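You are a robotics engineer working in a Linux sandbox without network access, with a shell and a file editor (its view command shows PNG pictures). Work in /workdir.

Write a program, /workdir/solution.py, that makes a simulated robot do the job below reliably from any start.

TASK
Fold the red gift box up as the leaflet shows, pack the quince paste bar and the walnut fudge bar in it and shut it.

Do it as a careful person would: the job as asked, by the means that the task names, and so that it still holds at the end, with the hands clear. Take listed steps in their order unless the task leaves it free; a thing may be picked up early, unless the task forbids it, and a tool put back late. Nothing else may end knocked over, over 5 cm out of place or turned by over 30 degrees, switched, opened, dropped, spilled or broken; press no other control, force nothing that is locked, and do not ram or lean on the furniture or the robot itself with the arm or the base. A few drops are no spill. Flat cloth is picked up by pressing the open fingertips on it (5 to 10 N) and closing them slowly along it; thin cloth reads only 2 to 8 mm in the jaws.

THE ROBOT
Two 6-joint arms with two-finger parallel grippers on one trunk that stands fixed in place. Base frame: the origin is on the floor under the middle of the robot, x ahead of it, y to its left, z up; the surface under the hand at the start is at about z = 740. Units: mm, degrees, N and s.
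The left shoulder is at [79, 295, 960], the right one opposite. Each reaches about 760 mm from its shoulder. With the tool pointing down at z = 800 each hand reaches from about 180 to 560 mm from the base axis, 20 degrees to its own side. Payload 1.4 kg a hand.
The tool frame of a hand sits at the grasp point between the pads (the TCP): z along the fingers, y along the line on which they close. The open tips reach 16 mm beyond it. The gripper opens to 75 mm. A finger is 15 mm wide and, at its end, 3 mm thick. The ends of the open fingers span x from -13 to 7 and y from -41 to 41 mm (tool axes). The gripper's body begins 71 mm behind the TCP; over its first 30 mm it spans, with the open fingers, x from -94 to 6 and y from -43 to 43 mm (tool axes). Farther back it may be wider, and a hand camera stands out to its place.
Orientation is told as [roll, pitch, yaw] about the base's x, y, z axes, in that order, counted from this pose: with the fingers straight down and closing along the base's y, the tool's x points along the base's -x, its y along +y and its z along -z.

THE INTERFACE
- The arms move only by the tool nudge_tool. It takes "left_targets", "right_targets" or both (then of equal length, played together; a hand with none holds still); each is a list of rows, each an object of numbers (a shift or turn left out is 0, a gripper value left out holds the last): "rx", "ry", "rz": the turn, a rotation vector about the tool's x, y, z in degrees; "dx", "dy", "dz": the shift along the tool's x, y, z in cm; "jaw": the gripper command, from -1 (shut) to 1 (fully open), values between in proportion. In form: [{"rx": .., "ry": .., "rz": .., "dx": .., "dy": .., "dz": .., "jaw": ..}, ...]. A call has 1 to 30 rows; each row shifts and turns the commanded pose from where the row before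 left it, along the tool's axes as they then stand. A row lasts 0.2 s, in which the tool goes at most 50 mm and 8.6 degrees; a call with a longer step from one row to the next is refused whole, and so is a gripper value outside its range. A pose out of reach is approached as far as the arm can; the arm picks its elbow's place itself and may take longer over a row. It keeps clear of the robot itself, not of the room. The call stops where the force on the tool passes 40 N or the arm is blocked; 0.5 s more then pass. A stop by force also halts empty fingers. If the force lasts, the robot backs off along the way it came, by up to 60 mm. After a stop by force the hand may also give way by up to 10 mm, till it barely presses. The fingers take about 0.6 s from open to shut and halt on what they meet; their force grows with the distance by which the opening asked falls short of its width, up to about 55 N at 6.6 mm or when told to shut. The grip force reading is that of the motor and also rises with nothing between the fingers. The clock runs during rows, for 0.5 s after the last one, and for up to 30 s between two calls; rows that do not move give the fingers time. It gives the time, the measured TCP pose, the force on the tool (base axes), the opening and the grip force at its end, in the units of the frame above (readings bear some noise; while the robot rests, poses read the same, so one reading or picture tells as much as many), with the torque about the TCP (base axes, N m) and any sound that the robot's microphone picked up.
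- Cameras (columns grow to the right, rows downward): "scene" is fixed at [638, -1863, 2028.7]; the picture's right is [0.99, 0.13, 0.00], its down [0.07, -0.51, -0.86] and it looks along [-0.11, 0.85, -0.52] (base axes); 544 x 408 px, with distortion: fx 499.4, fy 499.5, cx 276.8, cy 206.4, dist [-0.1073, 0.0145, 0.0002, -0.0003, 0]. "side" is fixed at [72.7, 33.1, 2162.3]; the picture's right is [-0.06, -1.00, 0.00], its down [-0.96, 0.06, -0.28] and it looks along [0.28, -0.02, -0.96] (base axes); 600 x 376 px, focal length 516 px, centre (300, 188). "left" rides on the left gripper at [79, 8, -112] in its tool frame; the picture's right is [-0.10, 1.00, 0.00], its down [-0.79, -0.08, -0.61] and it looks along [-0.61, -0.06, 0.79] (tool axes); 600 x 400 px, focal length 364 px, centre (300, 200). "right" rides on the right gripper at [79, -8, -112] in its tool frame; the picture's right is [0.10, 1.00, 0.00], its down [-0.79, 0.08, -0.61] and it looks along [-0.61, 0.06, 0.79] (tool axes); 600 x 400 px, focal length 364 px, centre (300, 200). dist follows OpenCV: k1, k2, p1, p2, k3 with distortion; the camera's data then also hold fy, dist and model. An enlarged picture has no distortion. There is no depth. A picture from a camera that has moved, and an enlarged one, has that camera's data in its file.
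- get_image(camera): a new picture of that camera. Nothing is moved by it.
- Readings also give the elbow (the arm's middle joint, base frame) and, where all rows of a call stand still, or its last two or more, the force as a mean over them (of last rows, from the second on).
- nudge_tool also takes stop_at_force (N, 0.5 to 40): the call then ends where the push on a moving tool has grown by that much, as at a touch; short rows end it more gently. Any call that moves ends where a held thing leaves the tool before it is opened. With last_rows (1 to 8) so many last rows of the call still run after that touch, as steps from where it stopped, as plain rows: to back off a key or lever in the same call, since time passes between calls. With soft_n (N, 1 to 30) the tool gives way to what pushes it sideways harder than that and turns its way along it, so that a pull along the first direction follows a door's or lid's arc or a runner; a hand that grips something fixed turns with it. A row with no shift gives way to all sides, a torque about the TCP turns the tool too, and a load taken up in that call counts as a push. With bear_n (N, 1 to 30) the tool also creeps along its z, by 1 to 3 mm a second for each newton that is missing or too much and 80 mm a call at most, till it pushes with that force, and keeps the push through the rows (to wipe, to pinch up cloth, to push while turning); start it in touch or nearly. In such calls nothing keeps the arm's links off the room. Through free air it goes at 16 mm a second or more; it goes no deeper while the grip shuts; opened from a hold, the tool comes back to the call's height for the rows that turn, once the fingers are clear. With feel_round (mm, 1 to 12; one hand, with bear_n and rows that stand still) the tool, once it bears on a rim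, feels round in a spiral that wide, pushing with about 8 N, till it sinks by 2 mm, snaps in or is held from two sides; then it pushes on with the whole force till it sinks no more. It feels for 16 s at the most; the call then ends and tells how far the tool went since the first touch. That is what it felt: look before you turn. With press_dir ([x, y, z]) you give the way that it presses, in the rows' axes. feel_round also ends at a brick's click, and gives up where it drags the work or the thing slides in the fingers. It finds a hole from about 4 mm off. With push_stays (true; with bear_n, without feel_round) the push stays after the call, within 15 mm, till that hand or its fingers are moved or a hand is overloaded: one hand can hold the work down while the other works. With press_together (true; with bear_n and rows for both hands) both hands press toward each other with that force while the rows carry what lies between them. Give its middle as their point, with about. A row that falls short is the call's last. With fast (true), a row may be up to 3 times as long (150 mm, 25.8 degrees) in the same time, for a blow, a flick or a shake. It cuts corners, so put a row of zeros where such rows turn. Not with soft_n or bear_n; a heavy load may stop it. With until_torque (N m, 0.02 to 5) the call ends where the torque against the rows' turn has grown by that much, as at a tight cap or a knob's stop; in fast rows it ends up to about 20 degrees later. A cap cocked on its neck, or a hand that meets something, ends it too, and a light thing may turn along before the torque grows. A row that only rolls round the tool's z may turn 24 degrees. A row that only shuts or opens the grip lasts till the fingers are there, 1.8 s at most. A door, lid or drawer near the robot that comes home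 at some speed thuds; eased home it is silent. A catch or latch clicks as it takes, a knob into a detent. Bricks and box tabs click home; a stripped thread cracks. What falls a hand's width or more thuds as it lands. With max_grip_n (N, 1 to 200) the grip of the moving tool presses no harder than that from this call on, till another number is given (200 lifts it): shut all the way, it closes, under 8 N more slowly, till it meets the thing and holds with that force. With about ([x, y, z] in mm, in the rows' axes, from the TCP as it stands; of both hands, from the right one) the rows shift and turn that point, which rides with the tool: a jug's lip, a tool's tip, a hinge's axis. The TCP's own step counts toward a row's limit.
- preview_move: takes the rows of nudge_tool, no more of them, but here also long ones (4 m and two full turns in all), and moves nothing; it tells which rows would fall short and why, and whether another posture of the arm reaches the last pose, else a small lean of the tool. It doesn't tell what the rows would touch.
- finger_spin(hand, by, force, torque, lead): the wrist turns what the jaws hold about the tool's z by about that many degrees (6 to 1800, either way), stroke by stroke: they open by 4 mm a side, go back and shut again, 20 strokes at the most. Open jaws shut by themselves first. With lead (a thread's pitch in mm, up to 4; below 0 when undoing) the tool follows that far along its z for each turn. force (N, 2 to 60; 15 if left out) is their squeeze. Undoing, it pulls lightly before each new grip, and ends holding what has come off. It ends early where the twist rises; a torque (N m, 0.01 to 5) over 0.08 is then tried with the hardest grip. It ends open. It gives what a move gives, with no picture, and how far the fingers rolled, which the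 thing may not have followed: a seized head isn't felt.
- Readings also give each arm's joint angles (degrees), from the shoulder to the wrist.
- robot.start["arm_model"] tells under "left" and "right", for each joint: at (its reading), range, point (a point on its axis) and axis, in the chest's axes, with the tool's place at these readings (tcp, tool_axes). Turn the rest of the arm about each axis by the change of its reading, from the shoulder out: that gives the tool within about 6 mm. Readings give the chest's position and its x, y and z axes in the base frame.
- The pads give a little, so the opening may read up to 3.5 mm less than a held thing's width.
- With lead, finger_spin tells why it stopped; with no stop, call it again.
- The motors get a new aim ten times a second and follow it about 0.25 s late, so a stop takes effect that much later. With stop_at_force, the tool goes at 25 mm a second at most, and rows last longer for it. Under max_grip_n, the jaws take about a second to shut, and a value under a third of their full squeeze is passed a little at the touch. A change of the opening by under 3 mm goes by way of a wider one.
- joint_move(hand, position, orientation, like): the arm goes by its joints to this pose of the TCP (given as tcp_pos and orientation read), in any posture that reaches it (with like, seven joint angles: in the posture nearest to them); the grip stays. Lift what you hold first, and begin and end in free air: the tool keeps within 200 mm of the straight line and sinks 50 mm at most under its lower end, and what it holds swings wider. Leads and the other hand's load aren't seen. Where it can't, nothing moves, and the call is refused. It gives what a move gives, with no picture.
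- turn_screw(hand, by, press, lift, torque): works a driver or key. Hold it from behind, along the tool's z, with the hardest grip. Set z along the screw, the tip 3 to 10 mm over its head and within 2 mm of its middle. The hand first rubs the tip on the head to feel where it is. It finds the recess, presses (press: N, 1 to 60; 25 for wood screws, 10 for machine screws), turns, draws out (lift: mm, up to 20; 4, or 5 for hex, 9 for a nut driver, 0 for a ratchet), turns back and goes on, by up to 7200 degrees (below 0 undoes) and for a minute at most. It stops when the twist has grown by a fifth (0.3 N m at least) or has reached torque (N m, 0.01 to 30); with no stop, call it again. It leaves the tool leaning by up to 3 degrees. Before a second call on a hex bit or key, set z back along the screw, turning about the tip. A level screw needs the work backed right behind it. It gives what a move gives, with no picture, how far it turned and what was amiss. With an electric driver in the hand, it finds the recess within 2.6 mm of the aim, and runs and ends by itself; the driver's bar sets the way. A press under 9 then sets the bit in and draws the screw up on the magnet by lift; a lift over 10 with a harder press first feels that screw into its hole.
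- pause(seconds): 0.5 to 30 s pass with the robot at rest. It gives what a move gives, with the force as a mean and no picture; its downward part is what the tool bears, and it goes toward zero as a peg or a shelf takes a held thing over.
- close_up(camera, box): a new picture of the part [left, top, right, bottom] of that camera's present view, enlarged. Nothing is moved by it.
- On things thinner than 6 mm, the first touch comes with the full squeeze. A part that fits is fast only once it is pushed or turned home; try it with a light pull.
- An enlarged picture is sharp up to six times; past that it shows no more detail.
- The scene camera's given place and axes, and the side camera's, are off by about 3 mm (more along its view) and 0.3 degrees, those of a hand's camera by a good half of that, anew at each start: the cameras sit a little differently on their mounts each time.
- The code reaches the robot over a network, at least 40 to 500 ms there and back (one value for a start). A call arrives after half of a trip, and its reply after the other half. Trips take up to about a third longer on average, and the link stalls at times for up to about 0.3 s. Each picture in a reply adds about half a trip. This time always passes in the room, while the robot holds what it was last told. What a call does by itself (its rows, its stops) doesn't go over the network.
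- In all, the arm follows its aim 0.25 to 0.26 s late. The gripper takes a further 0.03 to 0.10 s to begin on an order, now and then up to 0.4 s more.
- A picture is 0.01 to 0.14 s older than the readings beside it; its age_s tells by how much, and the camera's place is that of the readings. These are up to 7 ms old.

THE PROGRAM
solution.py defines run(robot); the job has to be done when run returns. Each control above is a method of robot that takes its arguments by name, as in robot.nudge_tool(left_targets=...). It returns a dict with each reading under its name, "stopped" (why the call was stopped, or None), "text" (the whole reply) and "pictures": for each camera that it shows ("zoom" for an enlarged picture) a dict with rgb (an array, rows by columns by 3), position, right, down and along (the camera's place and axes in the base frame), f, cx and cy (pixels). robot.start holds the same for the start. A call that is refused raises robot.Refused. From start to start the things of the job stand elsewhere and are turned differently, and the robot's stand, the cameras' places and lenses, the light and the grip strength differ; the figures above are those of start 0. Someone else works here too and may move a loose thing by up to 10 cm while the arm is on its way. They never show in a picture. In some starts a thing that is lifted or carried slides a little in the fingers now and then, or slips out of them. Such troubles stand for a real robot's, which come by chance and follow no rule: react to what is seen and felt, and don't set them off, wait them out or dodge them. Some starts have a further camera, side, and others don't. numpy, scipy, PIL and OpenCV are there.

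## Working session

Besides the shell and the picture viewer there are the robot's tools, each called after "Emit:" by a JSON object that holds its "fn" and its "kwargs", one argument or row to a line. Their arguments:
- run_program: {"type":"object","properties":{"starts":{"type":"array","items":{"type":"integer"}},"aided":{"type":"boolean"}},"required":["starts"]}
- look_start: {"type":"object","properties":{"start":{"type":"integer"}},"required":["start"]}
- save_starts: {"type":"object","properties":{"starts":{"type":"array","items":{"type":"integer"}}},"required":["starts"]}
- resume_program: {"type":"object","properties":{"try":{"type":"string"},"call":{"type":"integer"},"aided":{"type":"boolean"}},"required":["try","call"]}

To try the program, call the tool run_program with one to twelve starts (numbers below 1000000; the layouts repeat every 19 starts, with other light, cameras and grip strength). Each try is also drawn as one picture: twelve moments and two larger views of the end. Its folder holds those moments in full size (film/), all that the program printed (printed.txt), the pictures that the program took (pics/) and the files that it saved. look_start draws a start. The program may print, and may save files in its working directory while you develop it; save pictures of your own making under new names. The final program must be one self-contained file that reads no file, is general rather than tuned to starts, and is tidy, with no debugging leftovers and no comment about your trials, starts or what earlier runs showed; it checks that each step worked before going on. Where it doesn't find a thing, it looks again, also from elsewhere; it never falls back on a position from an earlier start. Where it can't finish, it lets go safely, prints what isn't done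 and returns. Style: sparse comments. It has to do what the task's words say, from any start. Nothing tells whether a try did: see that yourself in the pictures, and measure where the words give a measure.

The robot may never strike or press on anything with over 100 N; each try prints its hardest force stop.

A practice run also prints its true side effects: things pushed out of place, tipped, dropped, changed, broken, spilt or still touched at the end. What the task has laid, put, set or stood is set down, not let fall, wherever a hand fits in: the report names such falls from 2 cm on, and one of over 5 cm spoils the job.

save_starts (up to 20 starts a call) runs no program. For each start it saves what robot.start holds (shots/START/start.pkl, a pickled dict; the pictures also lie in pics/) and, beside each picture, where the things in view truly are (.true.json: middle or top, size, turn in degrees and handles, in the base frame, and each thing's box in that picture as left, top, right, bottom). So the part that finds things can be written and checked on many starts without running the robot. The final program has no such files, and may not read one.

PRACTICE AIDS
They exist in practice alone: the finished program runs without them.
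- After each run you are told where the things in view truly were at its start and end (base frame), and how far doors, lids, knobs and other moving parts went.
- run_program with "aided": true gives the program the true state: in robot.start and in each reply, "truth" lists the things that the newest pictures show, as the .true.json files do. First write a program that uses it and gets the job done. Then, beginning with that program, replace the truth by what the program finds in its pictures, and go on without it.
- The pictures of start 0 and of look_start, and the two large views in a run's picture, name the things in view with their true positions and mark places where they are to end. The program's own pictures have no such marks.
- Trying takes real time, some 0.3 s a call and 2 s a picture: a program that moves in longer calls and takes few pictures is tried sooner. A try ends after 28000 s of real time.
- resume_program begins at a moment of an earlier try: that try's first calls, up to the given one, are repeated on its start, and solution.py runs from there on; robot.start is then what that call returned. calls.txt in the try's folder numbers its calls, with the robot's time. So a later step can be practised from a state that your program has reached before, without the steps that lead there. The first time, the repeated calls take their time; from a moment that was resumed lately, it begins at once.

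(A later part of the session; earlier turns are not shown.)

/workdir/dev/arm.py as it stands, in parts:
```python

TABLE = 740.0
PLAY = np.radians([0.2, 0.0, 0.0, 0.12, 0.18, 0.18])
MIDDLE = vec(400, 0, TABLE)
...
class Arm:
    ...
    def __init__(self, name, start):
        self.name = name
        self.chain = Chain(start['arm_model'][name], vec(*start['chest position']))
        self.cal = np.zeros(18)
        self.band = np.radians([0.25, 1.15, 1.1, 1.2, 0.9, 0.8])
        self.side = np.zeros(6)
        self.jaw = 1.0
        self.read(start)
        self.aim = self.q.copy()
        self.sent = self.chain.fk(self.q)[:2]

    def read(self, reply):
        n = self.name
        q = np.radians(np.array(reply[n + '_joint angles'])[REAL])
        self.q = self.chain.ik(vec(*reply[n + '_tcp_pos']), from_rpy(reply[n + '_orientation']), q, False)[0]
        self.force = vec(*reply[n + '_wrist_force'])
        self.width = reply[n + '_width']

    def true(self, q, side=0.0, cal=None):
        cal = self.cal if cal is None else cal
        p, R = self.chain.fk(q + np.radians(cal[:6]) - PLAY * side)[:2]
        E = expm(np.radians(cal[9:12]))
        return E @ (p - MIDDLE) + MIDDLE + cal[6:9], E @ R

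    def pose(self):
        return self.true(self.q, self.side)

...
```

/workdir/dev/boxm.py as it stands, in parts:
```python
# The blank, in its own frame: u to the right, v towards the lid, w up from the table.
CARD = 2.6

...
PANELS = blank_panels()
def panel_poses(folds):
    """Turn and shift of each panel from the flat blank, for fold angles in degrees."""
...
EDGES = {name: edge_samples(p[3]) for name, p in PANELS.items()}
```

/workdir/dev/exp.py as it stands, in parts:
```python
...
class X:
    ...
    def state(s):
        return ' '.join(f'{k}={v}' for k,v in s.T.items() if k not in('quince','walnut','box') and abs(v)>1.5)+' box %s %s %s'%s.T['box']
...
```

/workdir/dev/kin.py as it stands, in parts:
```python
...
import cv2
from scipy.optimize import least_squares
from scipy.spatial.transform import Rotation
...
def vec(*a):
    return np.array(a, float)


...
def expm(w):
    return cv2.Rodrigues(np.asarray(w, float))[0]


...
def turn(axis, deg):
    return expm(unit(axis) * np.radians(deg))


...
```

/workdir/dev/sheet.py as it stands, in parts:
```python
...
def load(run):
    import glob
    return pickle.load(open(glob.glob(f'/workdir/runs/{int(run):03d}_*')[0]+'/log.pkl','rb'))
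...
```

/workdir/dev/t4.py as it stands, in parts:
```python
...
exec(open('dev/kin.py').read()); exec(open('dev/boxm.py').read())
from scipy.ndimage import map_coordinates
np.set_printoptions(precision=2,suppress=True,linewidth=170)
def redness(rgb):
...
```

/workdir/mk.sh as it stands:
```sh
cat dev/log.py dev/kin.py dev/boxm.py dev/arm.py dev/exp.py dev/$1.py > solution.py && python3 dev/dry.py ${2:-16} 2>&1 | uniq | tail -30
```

View /workdir/pics/s.png

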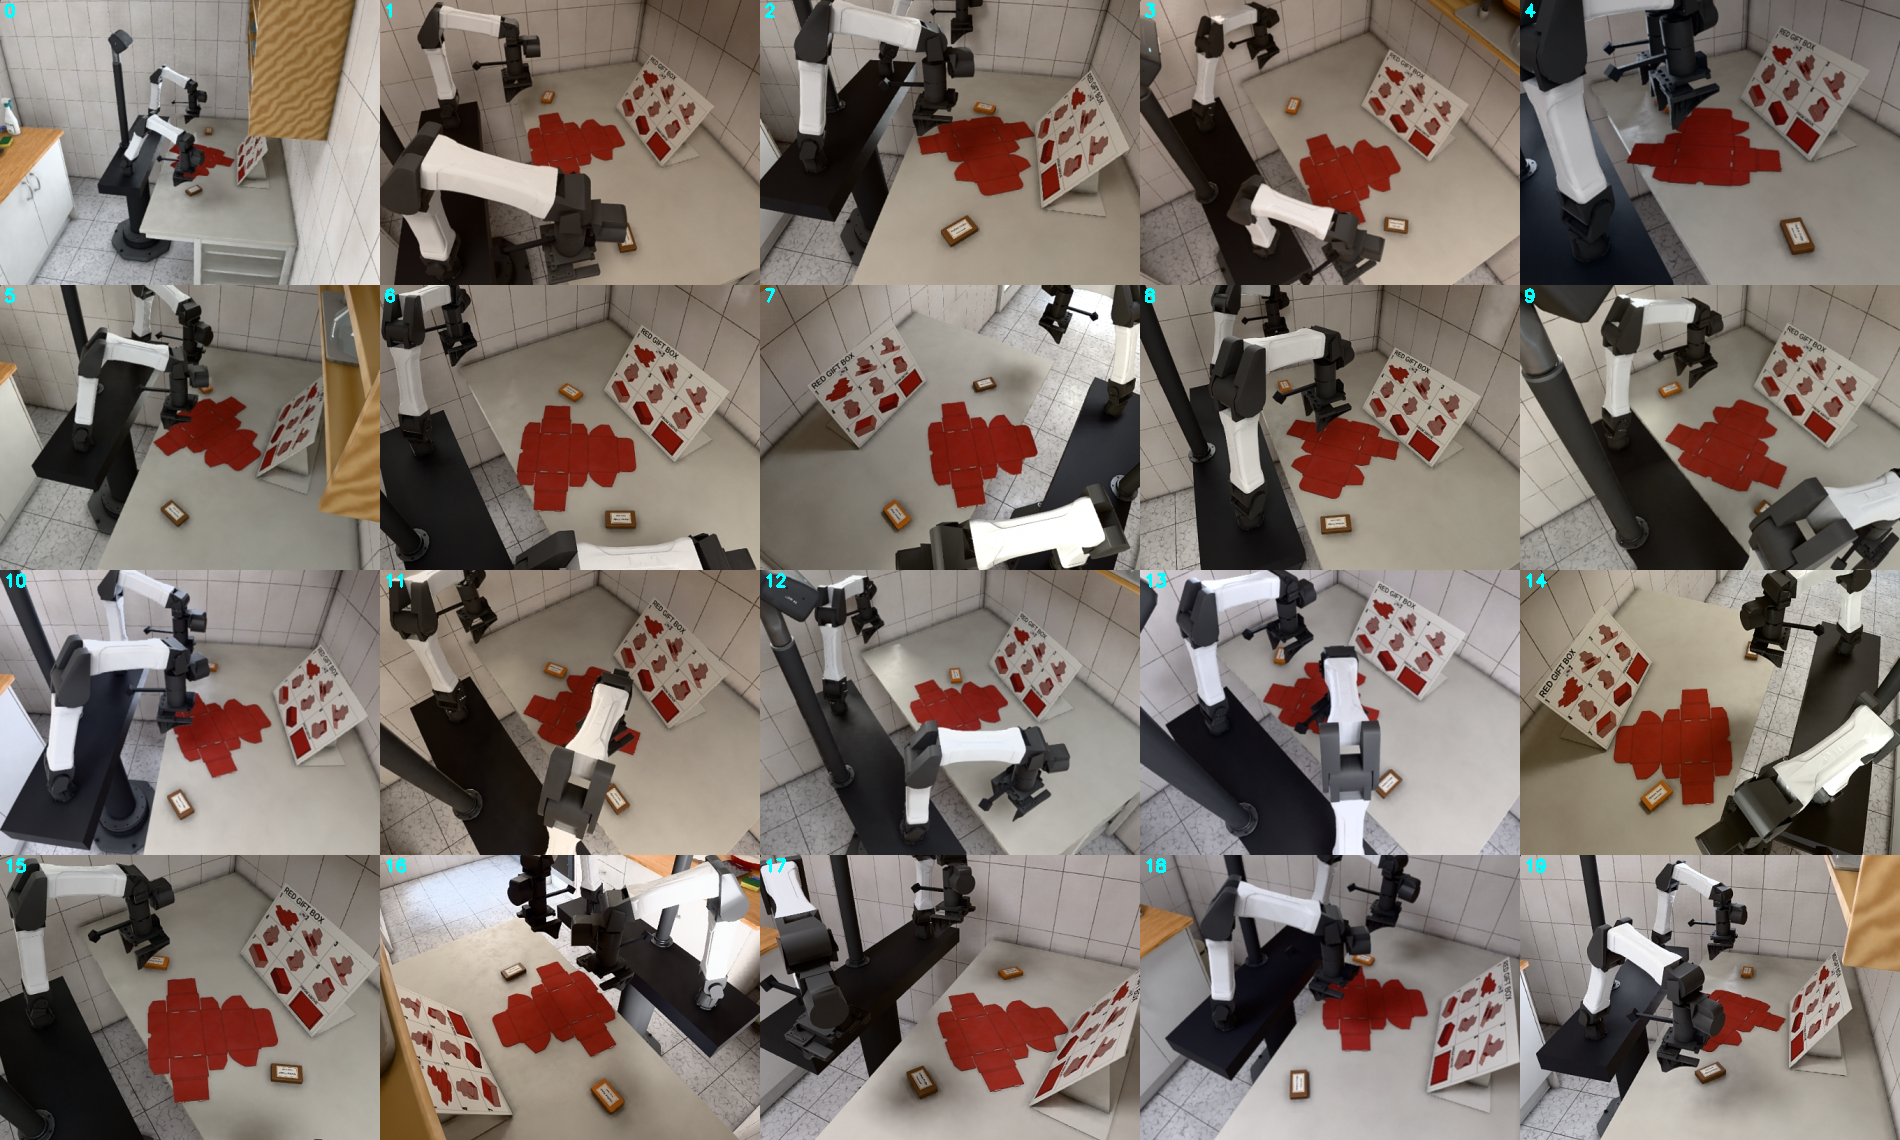

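```bash
cd /workdir; cat > dev/vis.py <<'E'


class Box:
    """Where the box lies and how far each crease is folded."""

    def __init__(self, x, y, yaw, **folds):
        self.state = dict(x=x, y=y, yaw=yaw, **folds)
        self.R, self.t = turn((0, 0, 1), yaw), vec(x, y, TABLE)

    def __getitem__(self, name):
        return self.state.get(name, 0.0)

    def but(self, **changes):
        return Box(**{**self.state, **changes})

    def at(self, u, v, w=0.0):
        return self.R @ vec(u, v, w) + self.t

    def local(self, p):
        return (p - self.t) @ self.R

    def panels(self):
        return {name: (self.R @ R, self.R @ t + self.t) for name, (R, t) in panel_poses(self.state).items()}


class View:
    """A picture without distortion and its camera's pose."""

    def __init__(self, picture):
        self.f, self.c = picture['f'], vec(picture['cx'], picture['cy'])
        self.rgb = picture['rgb']
        if 'dist' in picture:
            K = np.array([[self.f, 0, self.c[0] - 0.5], [0, picture['fy'], self.c[1] - 0.5], [0, 0, 1]])
            self.rgb = cv2.undistort(self.rgb, K, np.array(picture['dist'], float))
        self.p = vec(*picture['position'])
        self.R = Rotation.from_matrix(np.c_[picture['right'], picture['down'], picture['along']]).as_matrix()
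        smooth = cv2.GaussianBlur(self.rgb.astype(np.float32), (0, 0), 0.7)
        self.light = smooth.mean(2)
        self.red = (smooth[..., 0] - smooth[..., 1:].max(2)) / (smooth[..., 0] + 15)
        card = self.red > 0.5
        self.bright = np.median(self.light[card]) * 1.1 if card.sum() > 50 else 50.0

    def project(self, X, shift=None):
        p, R = self.p, self.R
        if shift is not None:
            p, R = p + shift[:3], expm(np.radians(shift[3:])) @ R
        d = (X - p) @ R
        return self.f * d[..., :2] / np.maximum(d[..., 2:], 5.0) + self.c

    def sample(self, image, x, outside=np.nan):
        return map_coordinates(image, [x[..., 1] - 0.5, x[..., 0] - 0.5], order=1, cval=outside)

    def evidence(self):
        """1 on red card, -1 on what is light and not red, 0 on what may be a hand."""
        return np.float32(self.red > 0.42) - np.float32((self.red < 0.3) & (self.light > self.bright))

    def silhouette(self, box, shift=None):
        mask = np.zeros(self.red.shape, np.uint8)
        for name, (R, t) in box.panels().items():
            x = self.project(CORNERS[name] @ R.T + t, shift)
            cv2.fillConvexPoly(mask, cv2.convexHull(np.int32(np.clip(x - 0.5, -2e4, 2e4) * 8)), 1, shift=3)
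        return mask

    def matches(self, box, shift, reach):
        """For points on the model's outline, the nearest step from red to light along the normal."""
        mask, found = self.silhouette(box, shift), {}
        steps = np.arange(-reach - 4, reach + 4.01, 0.5)
        for name, (R, t) in box.panels().items():
            P, T = EDGES[name]
            N = np.cross(T, (0, 0, 1))
            x, ahead, out, top = (self.project((P + d) @ R.T + t, shift) for d in (0, T, N, vec(0, 0, CARD)))
            n = (ahead - x)[:, ::-1] * (-1, 1)
            n *= (np.sign(((out - x) * n).sum(1)) / (np.linalg.norm(n, axis=1) + 1e-9))[:, None]
            upper = (((top - x) * n).sum(1) > 0)[:, None]
            x, P = np.where(upper, top, x), P + upper * vec(0, 0, CARD)
            free = (self.sample(mask, x + 2.5 * n, 1) == 0) & (self.sample(mask, x + 5 * n, 1) == 0)
            P, x, n = P[free], x[free], n[free]
            line = x[:, None] + steps[:, None] * n[:, None]
            red, light = self.sample(self.red, line), self.sample(self.light, line)
            step = ((red[:, 7:-8] > 0.4) & (red[:, 8:-7] <= 0.4) & (red[:, 15:] < 0.28)
                    & (light[:, 15:] > self.bright))
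            i = np.flatnonzero(step.any(1))
            if len(i):
                k = np.where(step[i], np.abs(steps[7:-8]), 1e9).argmin(1) + 7
                offset = steps[k] + 0.5 * (red[i, k] - 0.4) / (red[i, k] - red[i, k + 1])
                found[name] = P[i], n[i], x[i] + offset[:, None] * n[i]
        return found


def fit_box(views, box, free, slack, reaches):
    """Fits the box's `free` values (name: spread) and each camera's pose (spread `slack`) to the outline.

    Returns the box, the cameras' shifts and the number of close edge points on each panel."""
    names = list(free)
    spread = np.r_[list(free.values()), np.repeat(np.array(slack * len(views), float), 3)]
    x = np.zeros(len(spread))

    def unpack(x):
        x = x * spread
        return box.but(**{n: box[n] + d for n, d in zip(names, x)}), x[len(names):].reshape(-1, 6)

    def errors(x):
        model, shifts = unpack(x)
        poses = model.panels()
        return [(name, ((view.project(P @ poses[name][0].T + poses[name][1], shift) - to) * n).sum(1))
                for view, shift, found in zip(views, shifts, seen) for name, (P, n, to) in found.items()]

    for reach in reaches:
        model, shifts = unpack(x)
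        seen = [view.matches(model, shift, reach) for view, shift in zip(views, shifts)]
        if not any(seen):
            return box, unpack(x * 0)[1], {}
        scale = max(reach / 5, 0.7)
        for _ in range(3):
            e = np.concatenate([e for _, e in errors(x)])
            J = np.array([np.concatenate([e for _, e in errors(x + d)]) - e for d in np.eye(len(x)) * 1e-4]).T * 1e4
            w = 0.3 / (scale ** 2 + e ** 2)
            x = x - np.linalg.solve(J.T @ (J * w[:, None]) + np.eye(len(x)), J.T @ (w * e) + x)
    close = {}
    for name, e in errors(x):
        close[name] = close.get(name, 0) + int((np.abs(e) < 1.5).sum())
    return *unpack(x), close


GRID = 4.0


def table_grid(w=0.0):
    x, y = np.meshgrid(np.arange(0, 1100, GRID), np.arange(-800, 800, GRID))
    return np.dstack([x, y, np.full_like(x, TABLE + w)])


def search_blank(views):
    """The flat blank's rough place, by template, and the share of it that shows red."""
    grid = table_grid(CARD)
    seen = [view.sample(view.evidence(), view.project(grid), 0) for view in views]
    score = np.float32(np.max(seen, 0) + 0.3 * np.minimum(np.min(seen, 0), 0) * (np.max(seen, 0) <= 0))
    best = 0.0, None
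    for yaw in range(-180, 180, 5):
        shape = np.zeros((161, 161), np.float32)
        for panel in PANELS.values():
            outline = np.array(panel[3]) @ turn((0, 0, 1), yaw)[:2, :2].T
            cv2.fillPoly(shape, [np.int32(np.round(outline / GRID + 80))], 1)
        kernel = 2 * shape - cv2.dilate(shape, np.ones((9, 9)))
        _, top, _, (i, j) = cv2.minMaxLoc(cv2.filter2D(score, -1, kernel, borderType=cv2.BORDER_CONSTANT))
        top /= np.abs(kernel).sum()
        if top > best[0]:
            best = top, Box(*grid[j, i, :2], yaw)
    return best[1], best[0]
E
python3 - <<'E'
s=open('dev/boxm.py').read()
s+="CORNERS = {name: np.array([(u, v, w) for u, v in p[3] for w in (0, CARD)]) for name, p in PANELS.items()}\n"
s=s.replace("CARD = 2.6","TABLE = 740.0\nCARD = 2.6")
open('dev/boxm.py','w').write(s)
s=open('dev/arm.py').read().replace("TABLE = 740.0\n","");open('dev/arm.py','w').write(s)
s=open('dev/kin.py').read().replace("from scipy.optimize","from scipy.ndimage import map_coordinates\nfrom scipy.optimize");open('dev/kin.py','w').write(s)
E
cat > dev/lib.py <<'E'
import sys,pickle,json,glob,time
sys.path.insert(0,'/workdir/dev'); import sheet
for _f in ('kin','boxm','vis','arm'): exec(compile(open(f'/workdir/dev/{_f}.py').read(),_f,'exec'))
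np.set_printoptions(precision=1,suppress=True,linewidth=170)
def shot(s):
    st=pickle.load(open(f'/workdir/shots/{s}/start.pkl','rb'))
    return st,{t['name']:t for f in glob.glob(f'/workdir/shots/{s}/pics/*.true.json') for t in json.load(open(f))['things']}
def overlay(view,box,shift=None):
    im=view.rgb.copy()
    for n,(R,t) in box.panels().items():
        x=view.project(np.array([(u,v,CARD/2) for u,v in PANELS[n][3]])@R.T+t,shift)
        cv2.polylines(im,[np.int32(np.clip(x-.5,-2e4,2e4)*8)],True,(0,255,0),1,cv2.LINE_AA,3)
    return im
E
cat > dev/t7.py <<'E'
from lib import *
for s in list(range(38)):
    st,T=shot(s); b=T['red gift box']; out=[]
    for cams in (['scene'],['scene','side']):
        t=time.time(); views=[View(st['pictures'][c]) for c in cams]
        box,sc=search_blank(views)
        box,sh,cl=fit_box(views,box,dict(x=20,y=20,yaw=6),(3,.3),(8,5,3))
        out.append('%.2f %5.1f %5.1f %5.1f n=%3d %.1fs'%(sc,box['x']-b['centre'][0],box['y']-b['centre'][1],(box['yaw']-b['yaw']+180)%360-180,sum(cl.values()),time.time()-t))
    print(s,' | '.join(out))
E
python3 dev/t7.py
```

```text
0 0.47   1.3  40.5  -0.5 n=277 1.4s | 0.92   6.9  17.9  -0.1 n=641 1.3s
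1 0.84   2.5  12.4  -0.7 n=314 1.0s | 0.92   3.4  12.2  -0.6 n=690 1.2s
2 0.94  -0.6  10.0  -0.1 n=361 0.9s | 0.91   4.5   8.3  -0.4 n=691 1.4s
3 0.88   3.0  13.0  -0.2 n=335 1.0s | 0.99   6.1   3.8  -0.2 n=731 1.3s
4 0.98   5.9  10.5  -0.1 n=338 1.1s | 0.93   3.6   8.5  -0.3 n=671 1.4s
5 0.93  -4.3  14.6   0.2 n=337 1.1s | 0.92   0.9  12.0   0.2 n=613 1.2s
6 0.98   1.6  13.1   0.6 n=404 1.2s | 1.00   7.0   7.1   0.5 n=804 1.3s
7 0.97   1.6  -6.7   0.0 n=398 0.9s | 0.96   3.6  -4.4   0.1 n=758 1.1s
8 0.92   2.5   7.8   0.5 n=359 0.9s | 0.96  10.8   0.7   0.3 n=724 1.1s
9 0.98  11.2   8.3  -0.1 n=394 0.9s | 0.98  13.2   4.7  -0.1 n=768 1.1s
10 0.82   0.6  16.0  -0.6 n=319 1.0s | 0.89   3.4  14.7  -0.5 n=652 1.1s
11 0.25   6.0   3.1  -0.2 n=245 0.9s | 0.97   6.1  -0.9  -0.1 n=644 1.1s
12 0.65  15.1  17.1  -0.6 n=285 0.9s | 0.97  18.1  10.0  -0.4 n=673 1.3s
13 0.10   8.8  10.6  -0.6 n=211 1.0s | 0.95  -1.5  16.2  -0.4 n=572 1.3s
14 0.97   0.3  -4.5   0.3 n=399 0.9s | 0.96   4.9   1.6   0.4 n=763 1.2s
15 0.99   0.1   7.3  -0.0 n=403 1.1s | 0.96   3.5   3.6  -0.1 n=713 1.3s
16 0.98  -3.4  -7.3  -0.3 n=399 1.1s | 0.95  -1.7  -4.1  -0.2 n=634 1.3s
17 1.00  -7.9   8.2  -0.2 n=398 1.4s | 1.01  -3.7   9.0  -0.4 n=793 1.3s
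18 0.84 -10.8   7.4   0.2 n=317 1.1s | 0.94  -3.0   8.5  -0.0 n=646 1.7s
19 0.52  -6.3  12.9   0.1 n=239 1.2s | 0.86   6.5  10.9   0.0 n=599 1.6s
20 0.94  -2.2  15.0  -0.4 n=395 1.5s | 0.95   4.0  13.7  -0.5 n=791 1.5s
21 0.96   3.3  -2.8  -0.1 n=387 1.3s | 0.94   6.6  -1.5  -0.2 n=718 1.2s
22 0.86   5.2  16.1  -0.3 n=312 1.0s | 0.98   5.8   8.1  -0.2 n=711 1.3s
23 0.96  -4.1  14.1  -0.6 n=358 1.1s | 0.92   1.5  16.1  -0.7 n=591 1.4s
24 0.81   9.0   8.0  -0.0 n=302 1.1s | 0.95  10.2   1.7  -0.0 n=698 1.4s
25 0.97   0.8   8.2   0.4 n=396 1.1s | 0.96   2.4   4.8   0.4 n=753 1.5s
26 0.95 -15.1  23.9   0.1 n=391 1.3s | 0.95  -7.3  18.4  -0.0 n=758 1.8s
27 0.86  -2.9  14.7   0.6 n=309 1.2s | 0.94  -3.1   6.8   0.7 n=668 1.5s
28 0.99  -7.2  10.1  -0.3 n=399 1.2s | 0.96  -3.4   7.4  -0.3 n=706 1.6s
29 0.85   3.3  -5.4  -0.3 n=311 1.1s | 0.91   2.1   1.4  -0.3 n=681 1.6s
30 1.01  -3.3   7.3  -0.2 n=396 1.0s | 0.95   0.7   7.4  -0.3 n=685 1.5s
31 0.99   1.5  -5.0  -0.1 n=397 1.2s | 0.96   2.6  -1.9  -0.2 n=728 1.4s
32 1.00  10.7  10.7  -0.2 n=392 1.4s | 1.02   6.8   8.0  -0.2 n=794 1.7s
33 0.95   1.6  -4.9   0.4 n=363 1.1s | 0.97   3.6  -0.4   0.4 n=737 1.6s
34 1.00   3.8   3.5  -0.2 n=404 1.3s | 0.98   4.2   1.1  -0.1 n=735 1.9s
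35 0.98   6.3   4.1  -0.5 n=392 1.4s | 0.98   9.2  -1.3  -0.5 n=788 2.0s
36 1.02  -3.3   1.3  -0.4 n=398 1.5s | 0.97   0.4   3.4  -0.5 n=626 2.0s
37 1.02   1.9   5.6  -0.3 n=398 1.5s | 0.98   5.8   6.2  -0.3 n=694 1.7s
```

```bash
cd /workdir; ls; ls dev runs; cat mk.sh; wc -l dev/*.py
```

```text
dev
look_truth.py
mk.sh
pics
runs
shots
solution.py
start0
dev:
arm.py
boxm.py
cal4.pkl
dry.py
e1.py
e2.py
e3.py
e4.py
e5.py
exp.py
kin.py
lib.py
log.py
rect.npy
rect.py
sheet.py
t1.py
t2.py
t3.py
t4.py
t5.py
t6.py
t7.py
vis.py

runs:
002_start0
003_start0
004_start16
005_start16
006_start16
007_start16
008_start16
cat dev/log.py dev/kin.py dev/boxm.py dev/arm.py dev/exp.py dev/$1.py > solution.py && python3 dev/dry.py ${2:-16} 2>&1 | uniq | tail -30
  129 dev/arm.py
   66 dev/boxm.py
   35 dev/dry.py
   31 dev/e1.py
   56 dev/e2.py
   25 dev/e3.py
   48 dev/e4.py
   22 dev/e5.py
   52 dev/exp.py
   77 dev/kin.py
   13 dev/lib.py
   13 dev/log.py
   20 dev/rect.py
   21 dev/sheet.py
   13 dev/t1.py
   24 dev/t2.py
   12 dev/t3.py
   55 dev/t4.py
   31 dev/t5.py
   21 dev/t6.py
    9 dev/t7.py
  149 dev/vis.py
  922 total
```

```bash
cd /workdir; cat dev/log.py dev/kin.py dev/boxm.py dev/arm.py
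```

```text
import pickle as _pk, time as _time
class Logged:
    """dev only: records every call and reply"""
    def __init__(s, robot):
        s._r=robot; s.start=robot.start; s.Refused=robot.Refused; s.log=[('start',{},robot.start)]; s.t0=_time.time(); s.n=0
    def __getattr__(s,name):
        f=getattr(s._r,name)
        def g(**k):
            s.n+=1
            r=f(**k); s.log.append((name,k,r)); return r
        return g
    def save(s):
        _pk.dump(s.log,open('log.pkl','wb')); print('real time',round(_time.time()-s.t0,1),'calls',s.n)
import numpy as np
import cv2
from scipy.ndimage import map_coordinates
from scipy.optimize import least_squares
from scipy.spatial.transform import Rotation

DOWN = np.diag([-1.0, 1.0, -1.0])
REAL = [0, 1, 3, 4, 5, 6]


def vec(*a):
    return np.array(a, float)


def unit(v):
    v = np.asarray(v, float)
    return v / np.linalg.norm(v)


def expm(w):
    return cv2.Rodrigues(np.asarray(w, float))[0]


def logm(R):
    return Rotation.from_matrix(R).as_rotvec()


def turn(axis, deg):
    return expm(unit(axis) * np.radians(deg))


def from_rpy(rpy):
    return Rotation.from_euler('xyz', rpy, degrees=True).as_matrix() @ DOWN


def to_rpy(R):
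    return Rotation.from_matrix(R @ DOWN).as_euler('xyz', degrees=True)


class Chain:
    """Kinematics of one arm in the base frame; joint angles in radians."""

    def __init__(self, model, chest):
        self.q0 = np.radians(np.array(model['at'])[REAL])
        self.lo, self.hi = np.radians(np.array(model['range'])[REAL]).T
        self.points = np.array(model['point'])[REAL] + chest
        self.axes = [unit(a) for a in np.array(model['axis'])[REAL]]
        self.tcp = np.array(model['tcp']) + chest
        self.tool = Rotation.from_matrix(np.array(model['tool_axes']).T).as_matrix()

    def fk(self, q):
        R, t = np.eye(3), np.zeros(3)
        axes, points = [], []
        for a, c, d in zip(self.axes, self.points, q - self.q0):
            axes.append(R @ a)
            points.append(R @ c + t)
            E = expm(a * d)
            R, t = R @ E, t + R @ (c - E @ c)
        p = R @ self.tcp + t
        axes, points = np.array(axes), np.array(points)
        J = np.hstack([np.cross(axes, p - points), axes]).T
        return p, R @ self.tool, J, points

    def ik(self, p, R, q, clip=True):
        q = np.array(q, float)
        w = vec(1, 1, 1, 200, 200, 200)
        for _ in range(40):
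            p1, R1, J, _ = self.fk(q)
            e = np.r_[p - p1, logm(R @ R1.T)] * w
            if np.linalg.norm(e) < 0.01:
                break
            J = J * w[:, None]
            dq = np.linalg.solve(J.T @ J + 25 * np.eye(6), J.T @ e)
            q += dq * min(1, 0.5 / np.abs(dq).max())
            if clip:
                q = np.clip(q, self.lo, self.hi)
        return q, np.linalg.norm(e)


# The blank, in its own frame: u to the right, v towards the lid, w up from the table.
TABLE = 740.0
CARD = 2.6


def mirrored(half):
    return half + [(-u, v) for u, v in half[::-1]]


def blank_panels():
    """name: (parent, point on the crease, direction of the crease, outline)"""
    ear = [(84.9, 57.2), (131.6, 57.4), (135.3, 61.2), (135.3, 101.5), (110.3, 115.5), (84.9, 117.3)]
    wing = [(76.6, 122.5), (87.6, 124), (99.3, 129.5), (111, 138.8), (122.6, 151.8), (133.6, 167.1),
            (133.6, 198.1), (76.6, 217.9)]
    panels = {
        'base': (None, (0, 0), (1, 0), mirrored([(88.3, -54.1), (88.3, 54.1)])),
        'front': ('base', (0, -54.1), (-1, 0), mirrored(
            [(4, -109), (9.3, -112.8), (11, -119.2), (86, -119.2), (86, -54.1)])),
        'back': ('base', (0, 54.1), (1, 0), mirrored([(86, 54.1), (86, 120)])),
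        'lid': ('back', (0, 118.8), (1, 0), mirrored([(77.8, 118.8), (77.8, 225.1)])),
        'tuck': ('lid', (0, 223.9), (1, 0), mirrored(
            [(72.8, 223.9), (72.8, 261), (71.1, 269.6), (66.2, 276.9), (58.9, 281.8), (50.3, 283.5)])),
    }
    for s, n in ((1, 'R'), (-1, 'L')):
        for name, parent, at, outline in (
                ('fear', 'front', 84.9, [(u, -v) for u, v in ear[::-1]]),
                ('bear', 'back', 84.9, ear),
                ('wing', 'lid', 76.6, wing),
                ('outer', 'base', 88.3, [(88.3, -54.3), (99, -55.5), (154.6, -55.5), (154.6, 55.5), (99, 55.5), (88.3, 54.3)]),
                ('top', 'outer' + n, 153.4, [(153.4, -51.5), (160, -51.5), (160, 51.5), (153.4, 51.5)]),
                ('inner', 'top' + n, 160.0, [(160, -51.5), (223.7, -48.3), (223.7, 48.3), (160, 51.5)])):
            panels[name + n] = (parent, (s * at, 0), (0, -s), [(s * u, v) for u, v in outline[::s]])
    return panels


PANELS = blank_panels()


def panel_poses(folds):
    """Turn and shift of each panel from the flat blank, for fold angles in degrees."""
    poses = {}
    for name, (parent, at, axis, _) in PANELS.items():
        R, t = poses[parent] if parent else (np.eye(3), np.zeros(3))
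        angle = folds.get(name, 0)
        if angle:
            c, E = vec(*at, CARD / 2), turn((*axis, 0), angle)
            R, t = R @ E, t + R @ (c - E @ c)
        poses[name] = R, t
    return poses


def edge_samples(outline, step=4.0):
    points, along = [], []
    for a, b in zip(outline, outline[1:] + outline[:1]):
        a, b = vec(*a, 0), vec(*b, 0)
        n = int(round(np.linalg.norm(b - a) / step))
        for i in range(n):
            points.append(a + (b - a) * (i + 0.5) / n)
            along.append(unit(b - a))
    return np.array(points), np.array(along)


EDGES = {name: edge_samples(p[3]) for name, p in PANELS.items()}
CORNERS = {name: np.array([(u, v, w) for u, v in p[3] for w in (0, CARD)]) for name, p in PANELS.items()}


PLAY = np.radians([0.2, 0.0, 0.0, 0.12, 0.18, 0.18])
MIDDLE = vec(400, 0, TABLE)
HAND = np.array([(x, y, -82, 12) for x in (-83, -44, -5) for y in (-32, 0, 32)]
                + [(-44.5, 0, z, 31) for z in (-105, -135, -170)]
                + [(79, 0, -112, 20), (40, 0, -118, 9), (5, 0, -124, 9)], float)


class Failed(Exception):
    pass


class Arm:
    """One arm: its calibration, and the command that leads it through the joints' friction."""

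    def __init__(self, name, start):
        self.name = name
        self.chain = Chain(start['arm_model'][name], vec(*start['chest position']))
        self.cal = np.zeros(18)
        self.band = np.radians([0.25, 1.15, 1.1, 1.2, 0.9, 0.8])
        self.side = np.zeros(6)
        self.jaw = 1.0
        self.read(start)
        self.aim = self.q.copy()
        self.sent = self.chain.fk(self.q)[:2]

    def read(self, reply):
        n = self.name
        q = np.radians(np.array(reply[n + '_joint angles'])[REAL])
        self.q = self.chain.ik(vec(*reply[n + '_tcp_pos']), from_rpy(reply[n + '_orientation']), q, False)[0]
        self.force = vec(*reply[n + '_wrist_force'])
        self.width = reply[n + '_width']

    def true(self, q, side=0.0, cal=None):
        cal = self.cal if cal is None else cal
        p, R = self.chain.fk(q + np.radians(cal[:6]) - PLAY * side)[:2]
        E = expm(np.radians(cal[9:12]))
        return E @ (p - MIDDLE) + MIDDLE + cal[6:9], E @ R

    def pose(self):
        return self.true(self.q, self.side)

    def joints(self, p, R, near):
        E, off = expm(np.radians(self.cal[9:12])), np.radians(self.cal[:6])
        q = self.chain.ik(E.T @ (p - MIDDLE - self.cal[6:9]) + MIDDLE, E.T @ R, near + off, False)
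        return q[0] - off, q[1]

    def balls(self, q):
        """Spheres (x, y, z, radius) round the hand without its fingertips, its camera and the forearm."""
        p, R = self.true(q)
        points = self.chain.fk(q)[3]
        points = points + (p + R @ vec(-44.5, 0, -131) - points[5])
        out = [np.c_[p + HAND[:, :3] @ R.T, HAND[:, 3]], np.r_[points[4], 42], np.r_[points[3], 42]]
        out += [np.r_[points[3] + (points[2] - points[3]) * s, 40] for s in (0.2, 0.4, 0.6, 0.8, 1)]
        return np.vstack(out)

    def room(self, q):
        return np.degrees(np.minimum(q - self.chain.lo, self.chain.hi - q).min())

    def row(self, q, lead=0.0):
        """The next row, which takes the joints to q."""
        self.side = np.clip(self.side + (q - self.aim) / np.radians(0.25), -1, 1)
        self.aim = q
        qc = np.clip(q + (self.band + PLAY) * self.side + lead, self.chain.lo + 0.01, self.chain.hi - 0.01)
        p, R = self.chain.fk(qc)[:2]
        p0, R0 = self.sent
        d, w = R0.T @ (p - p0), logm(R0.T @ R)
        k = min(1, 48 / max(np.linalg.norm(d), 1e-9), 0.147 / max(np.linalg.norm(w), 1e-9))
        self.sent = p0 + R0 @ d * k, R0 @ expm(w * k)
        values = np.r_[d * k / 10, np.degrees(w * k), self.jaw]
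        return dict(zip(('dx', 'dy', 'dz', 'rx', 'ry', 'rz', 'jaw'), map(float, values)))


def between(a, b, s):
    return a[0] + (b[0] - a[0]) * s, a[1] @ expm(logm(a[1].T @ b[1]) * s)


class Rig:
    def __init__(self, robot):
        self.robot = robot
        self.left, self.right = Arm('left', robot.start), Arm('right', robot.start)
        self.arms = self.left, self.right
        self.last = robot.start

    def take(self, reply):
        self.last = reply
        for arm in self.arms:
            arm.read(reply)
        return reply

    def jump(self, arm, p, R):
        q = arm.joints(p, R, arm.q)[0]
        p, R = arm.chain.fk(q)[:2]
        self.take(self.robot.joint_move(hand=arm.name, position=p.tolist(), orientation=to_rpy(R).tolist()))
        arm.aim, arm.sent, arm.side = q, (p, R), np.zeros(6)

    def play(self, rows, **options):
        for i in range(0, len(next(iter(rows.values()))), 30):
            reply = self.take(self.robot.nudge_tool(
                **{arm.name + '_targets': r[i:i + 30] for arm, r in rows.items()}, **options))
            if reply['stopped']:
                raise Failed(reply['stopped'])
        return reply

    def move(self, paths, speed=120.0, rest=0, **options):
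        """Leads each arm through its list of true poses; the lists are played together."""
        rows = {arm: [] for arm in paths}
        here = {arm: arm.true(arm.aim) for arm in paths}
        for goals in zip(*paths.values()):
            goals = dict(zip(paths, goals))
            n = 1
            for arm, goal in goals.items():
                way = np.linalg.norm(goal[0] - here[arm][0]) / (0.2 * speed)
                twist = np.degrees(np.linalg.norm(logm(here[arm][1].T @ goal[1]))) / min(7.0, 0.12 * speed)
                n = max(n, int(np.ceil(max(way, twist) - 0.05)))
            for arm, goal in goals.items():
                for i in range(n):
                    q, miss = arm.joints(*between(here[arm], goal, (i + 1) / n), arm.aim)
                    if miss > 1 or arm.room(q) < 0:
                        print('REACH', arm.name, goal[0].round(), miss, np.degrees(q).round())
                    balls = arm.balls(q)
                    if (balls[:, 2] - balls[:, 3]).min() < TABLE:
                        raise Failed('low %s %s' % (arm.name, goal[0].round()))
                    rows[arm].append(arm.row(q))
                here[arm] = goal
        for arm in paths:
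            rows[arm] += [arm.row(arm.aim) for _ in range(rest)]
        return self.play(rows, **options)
```

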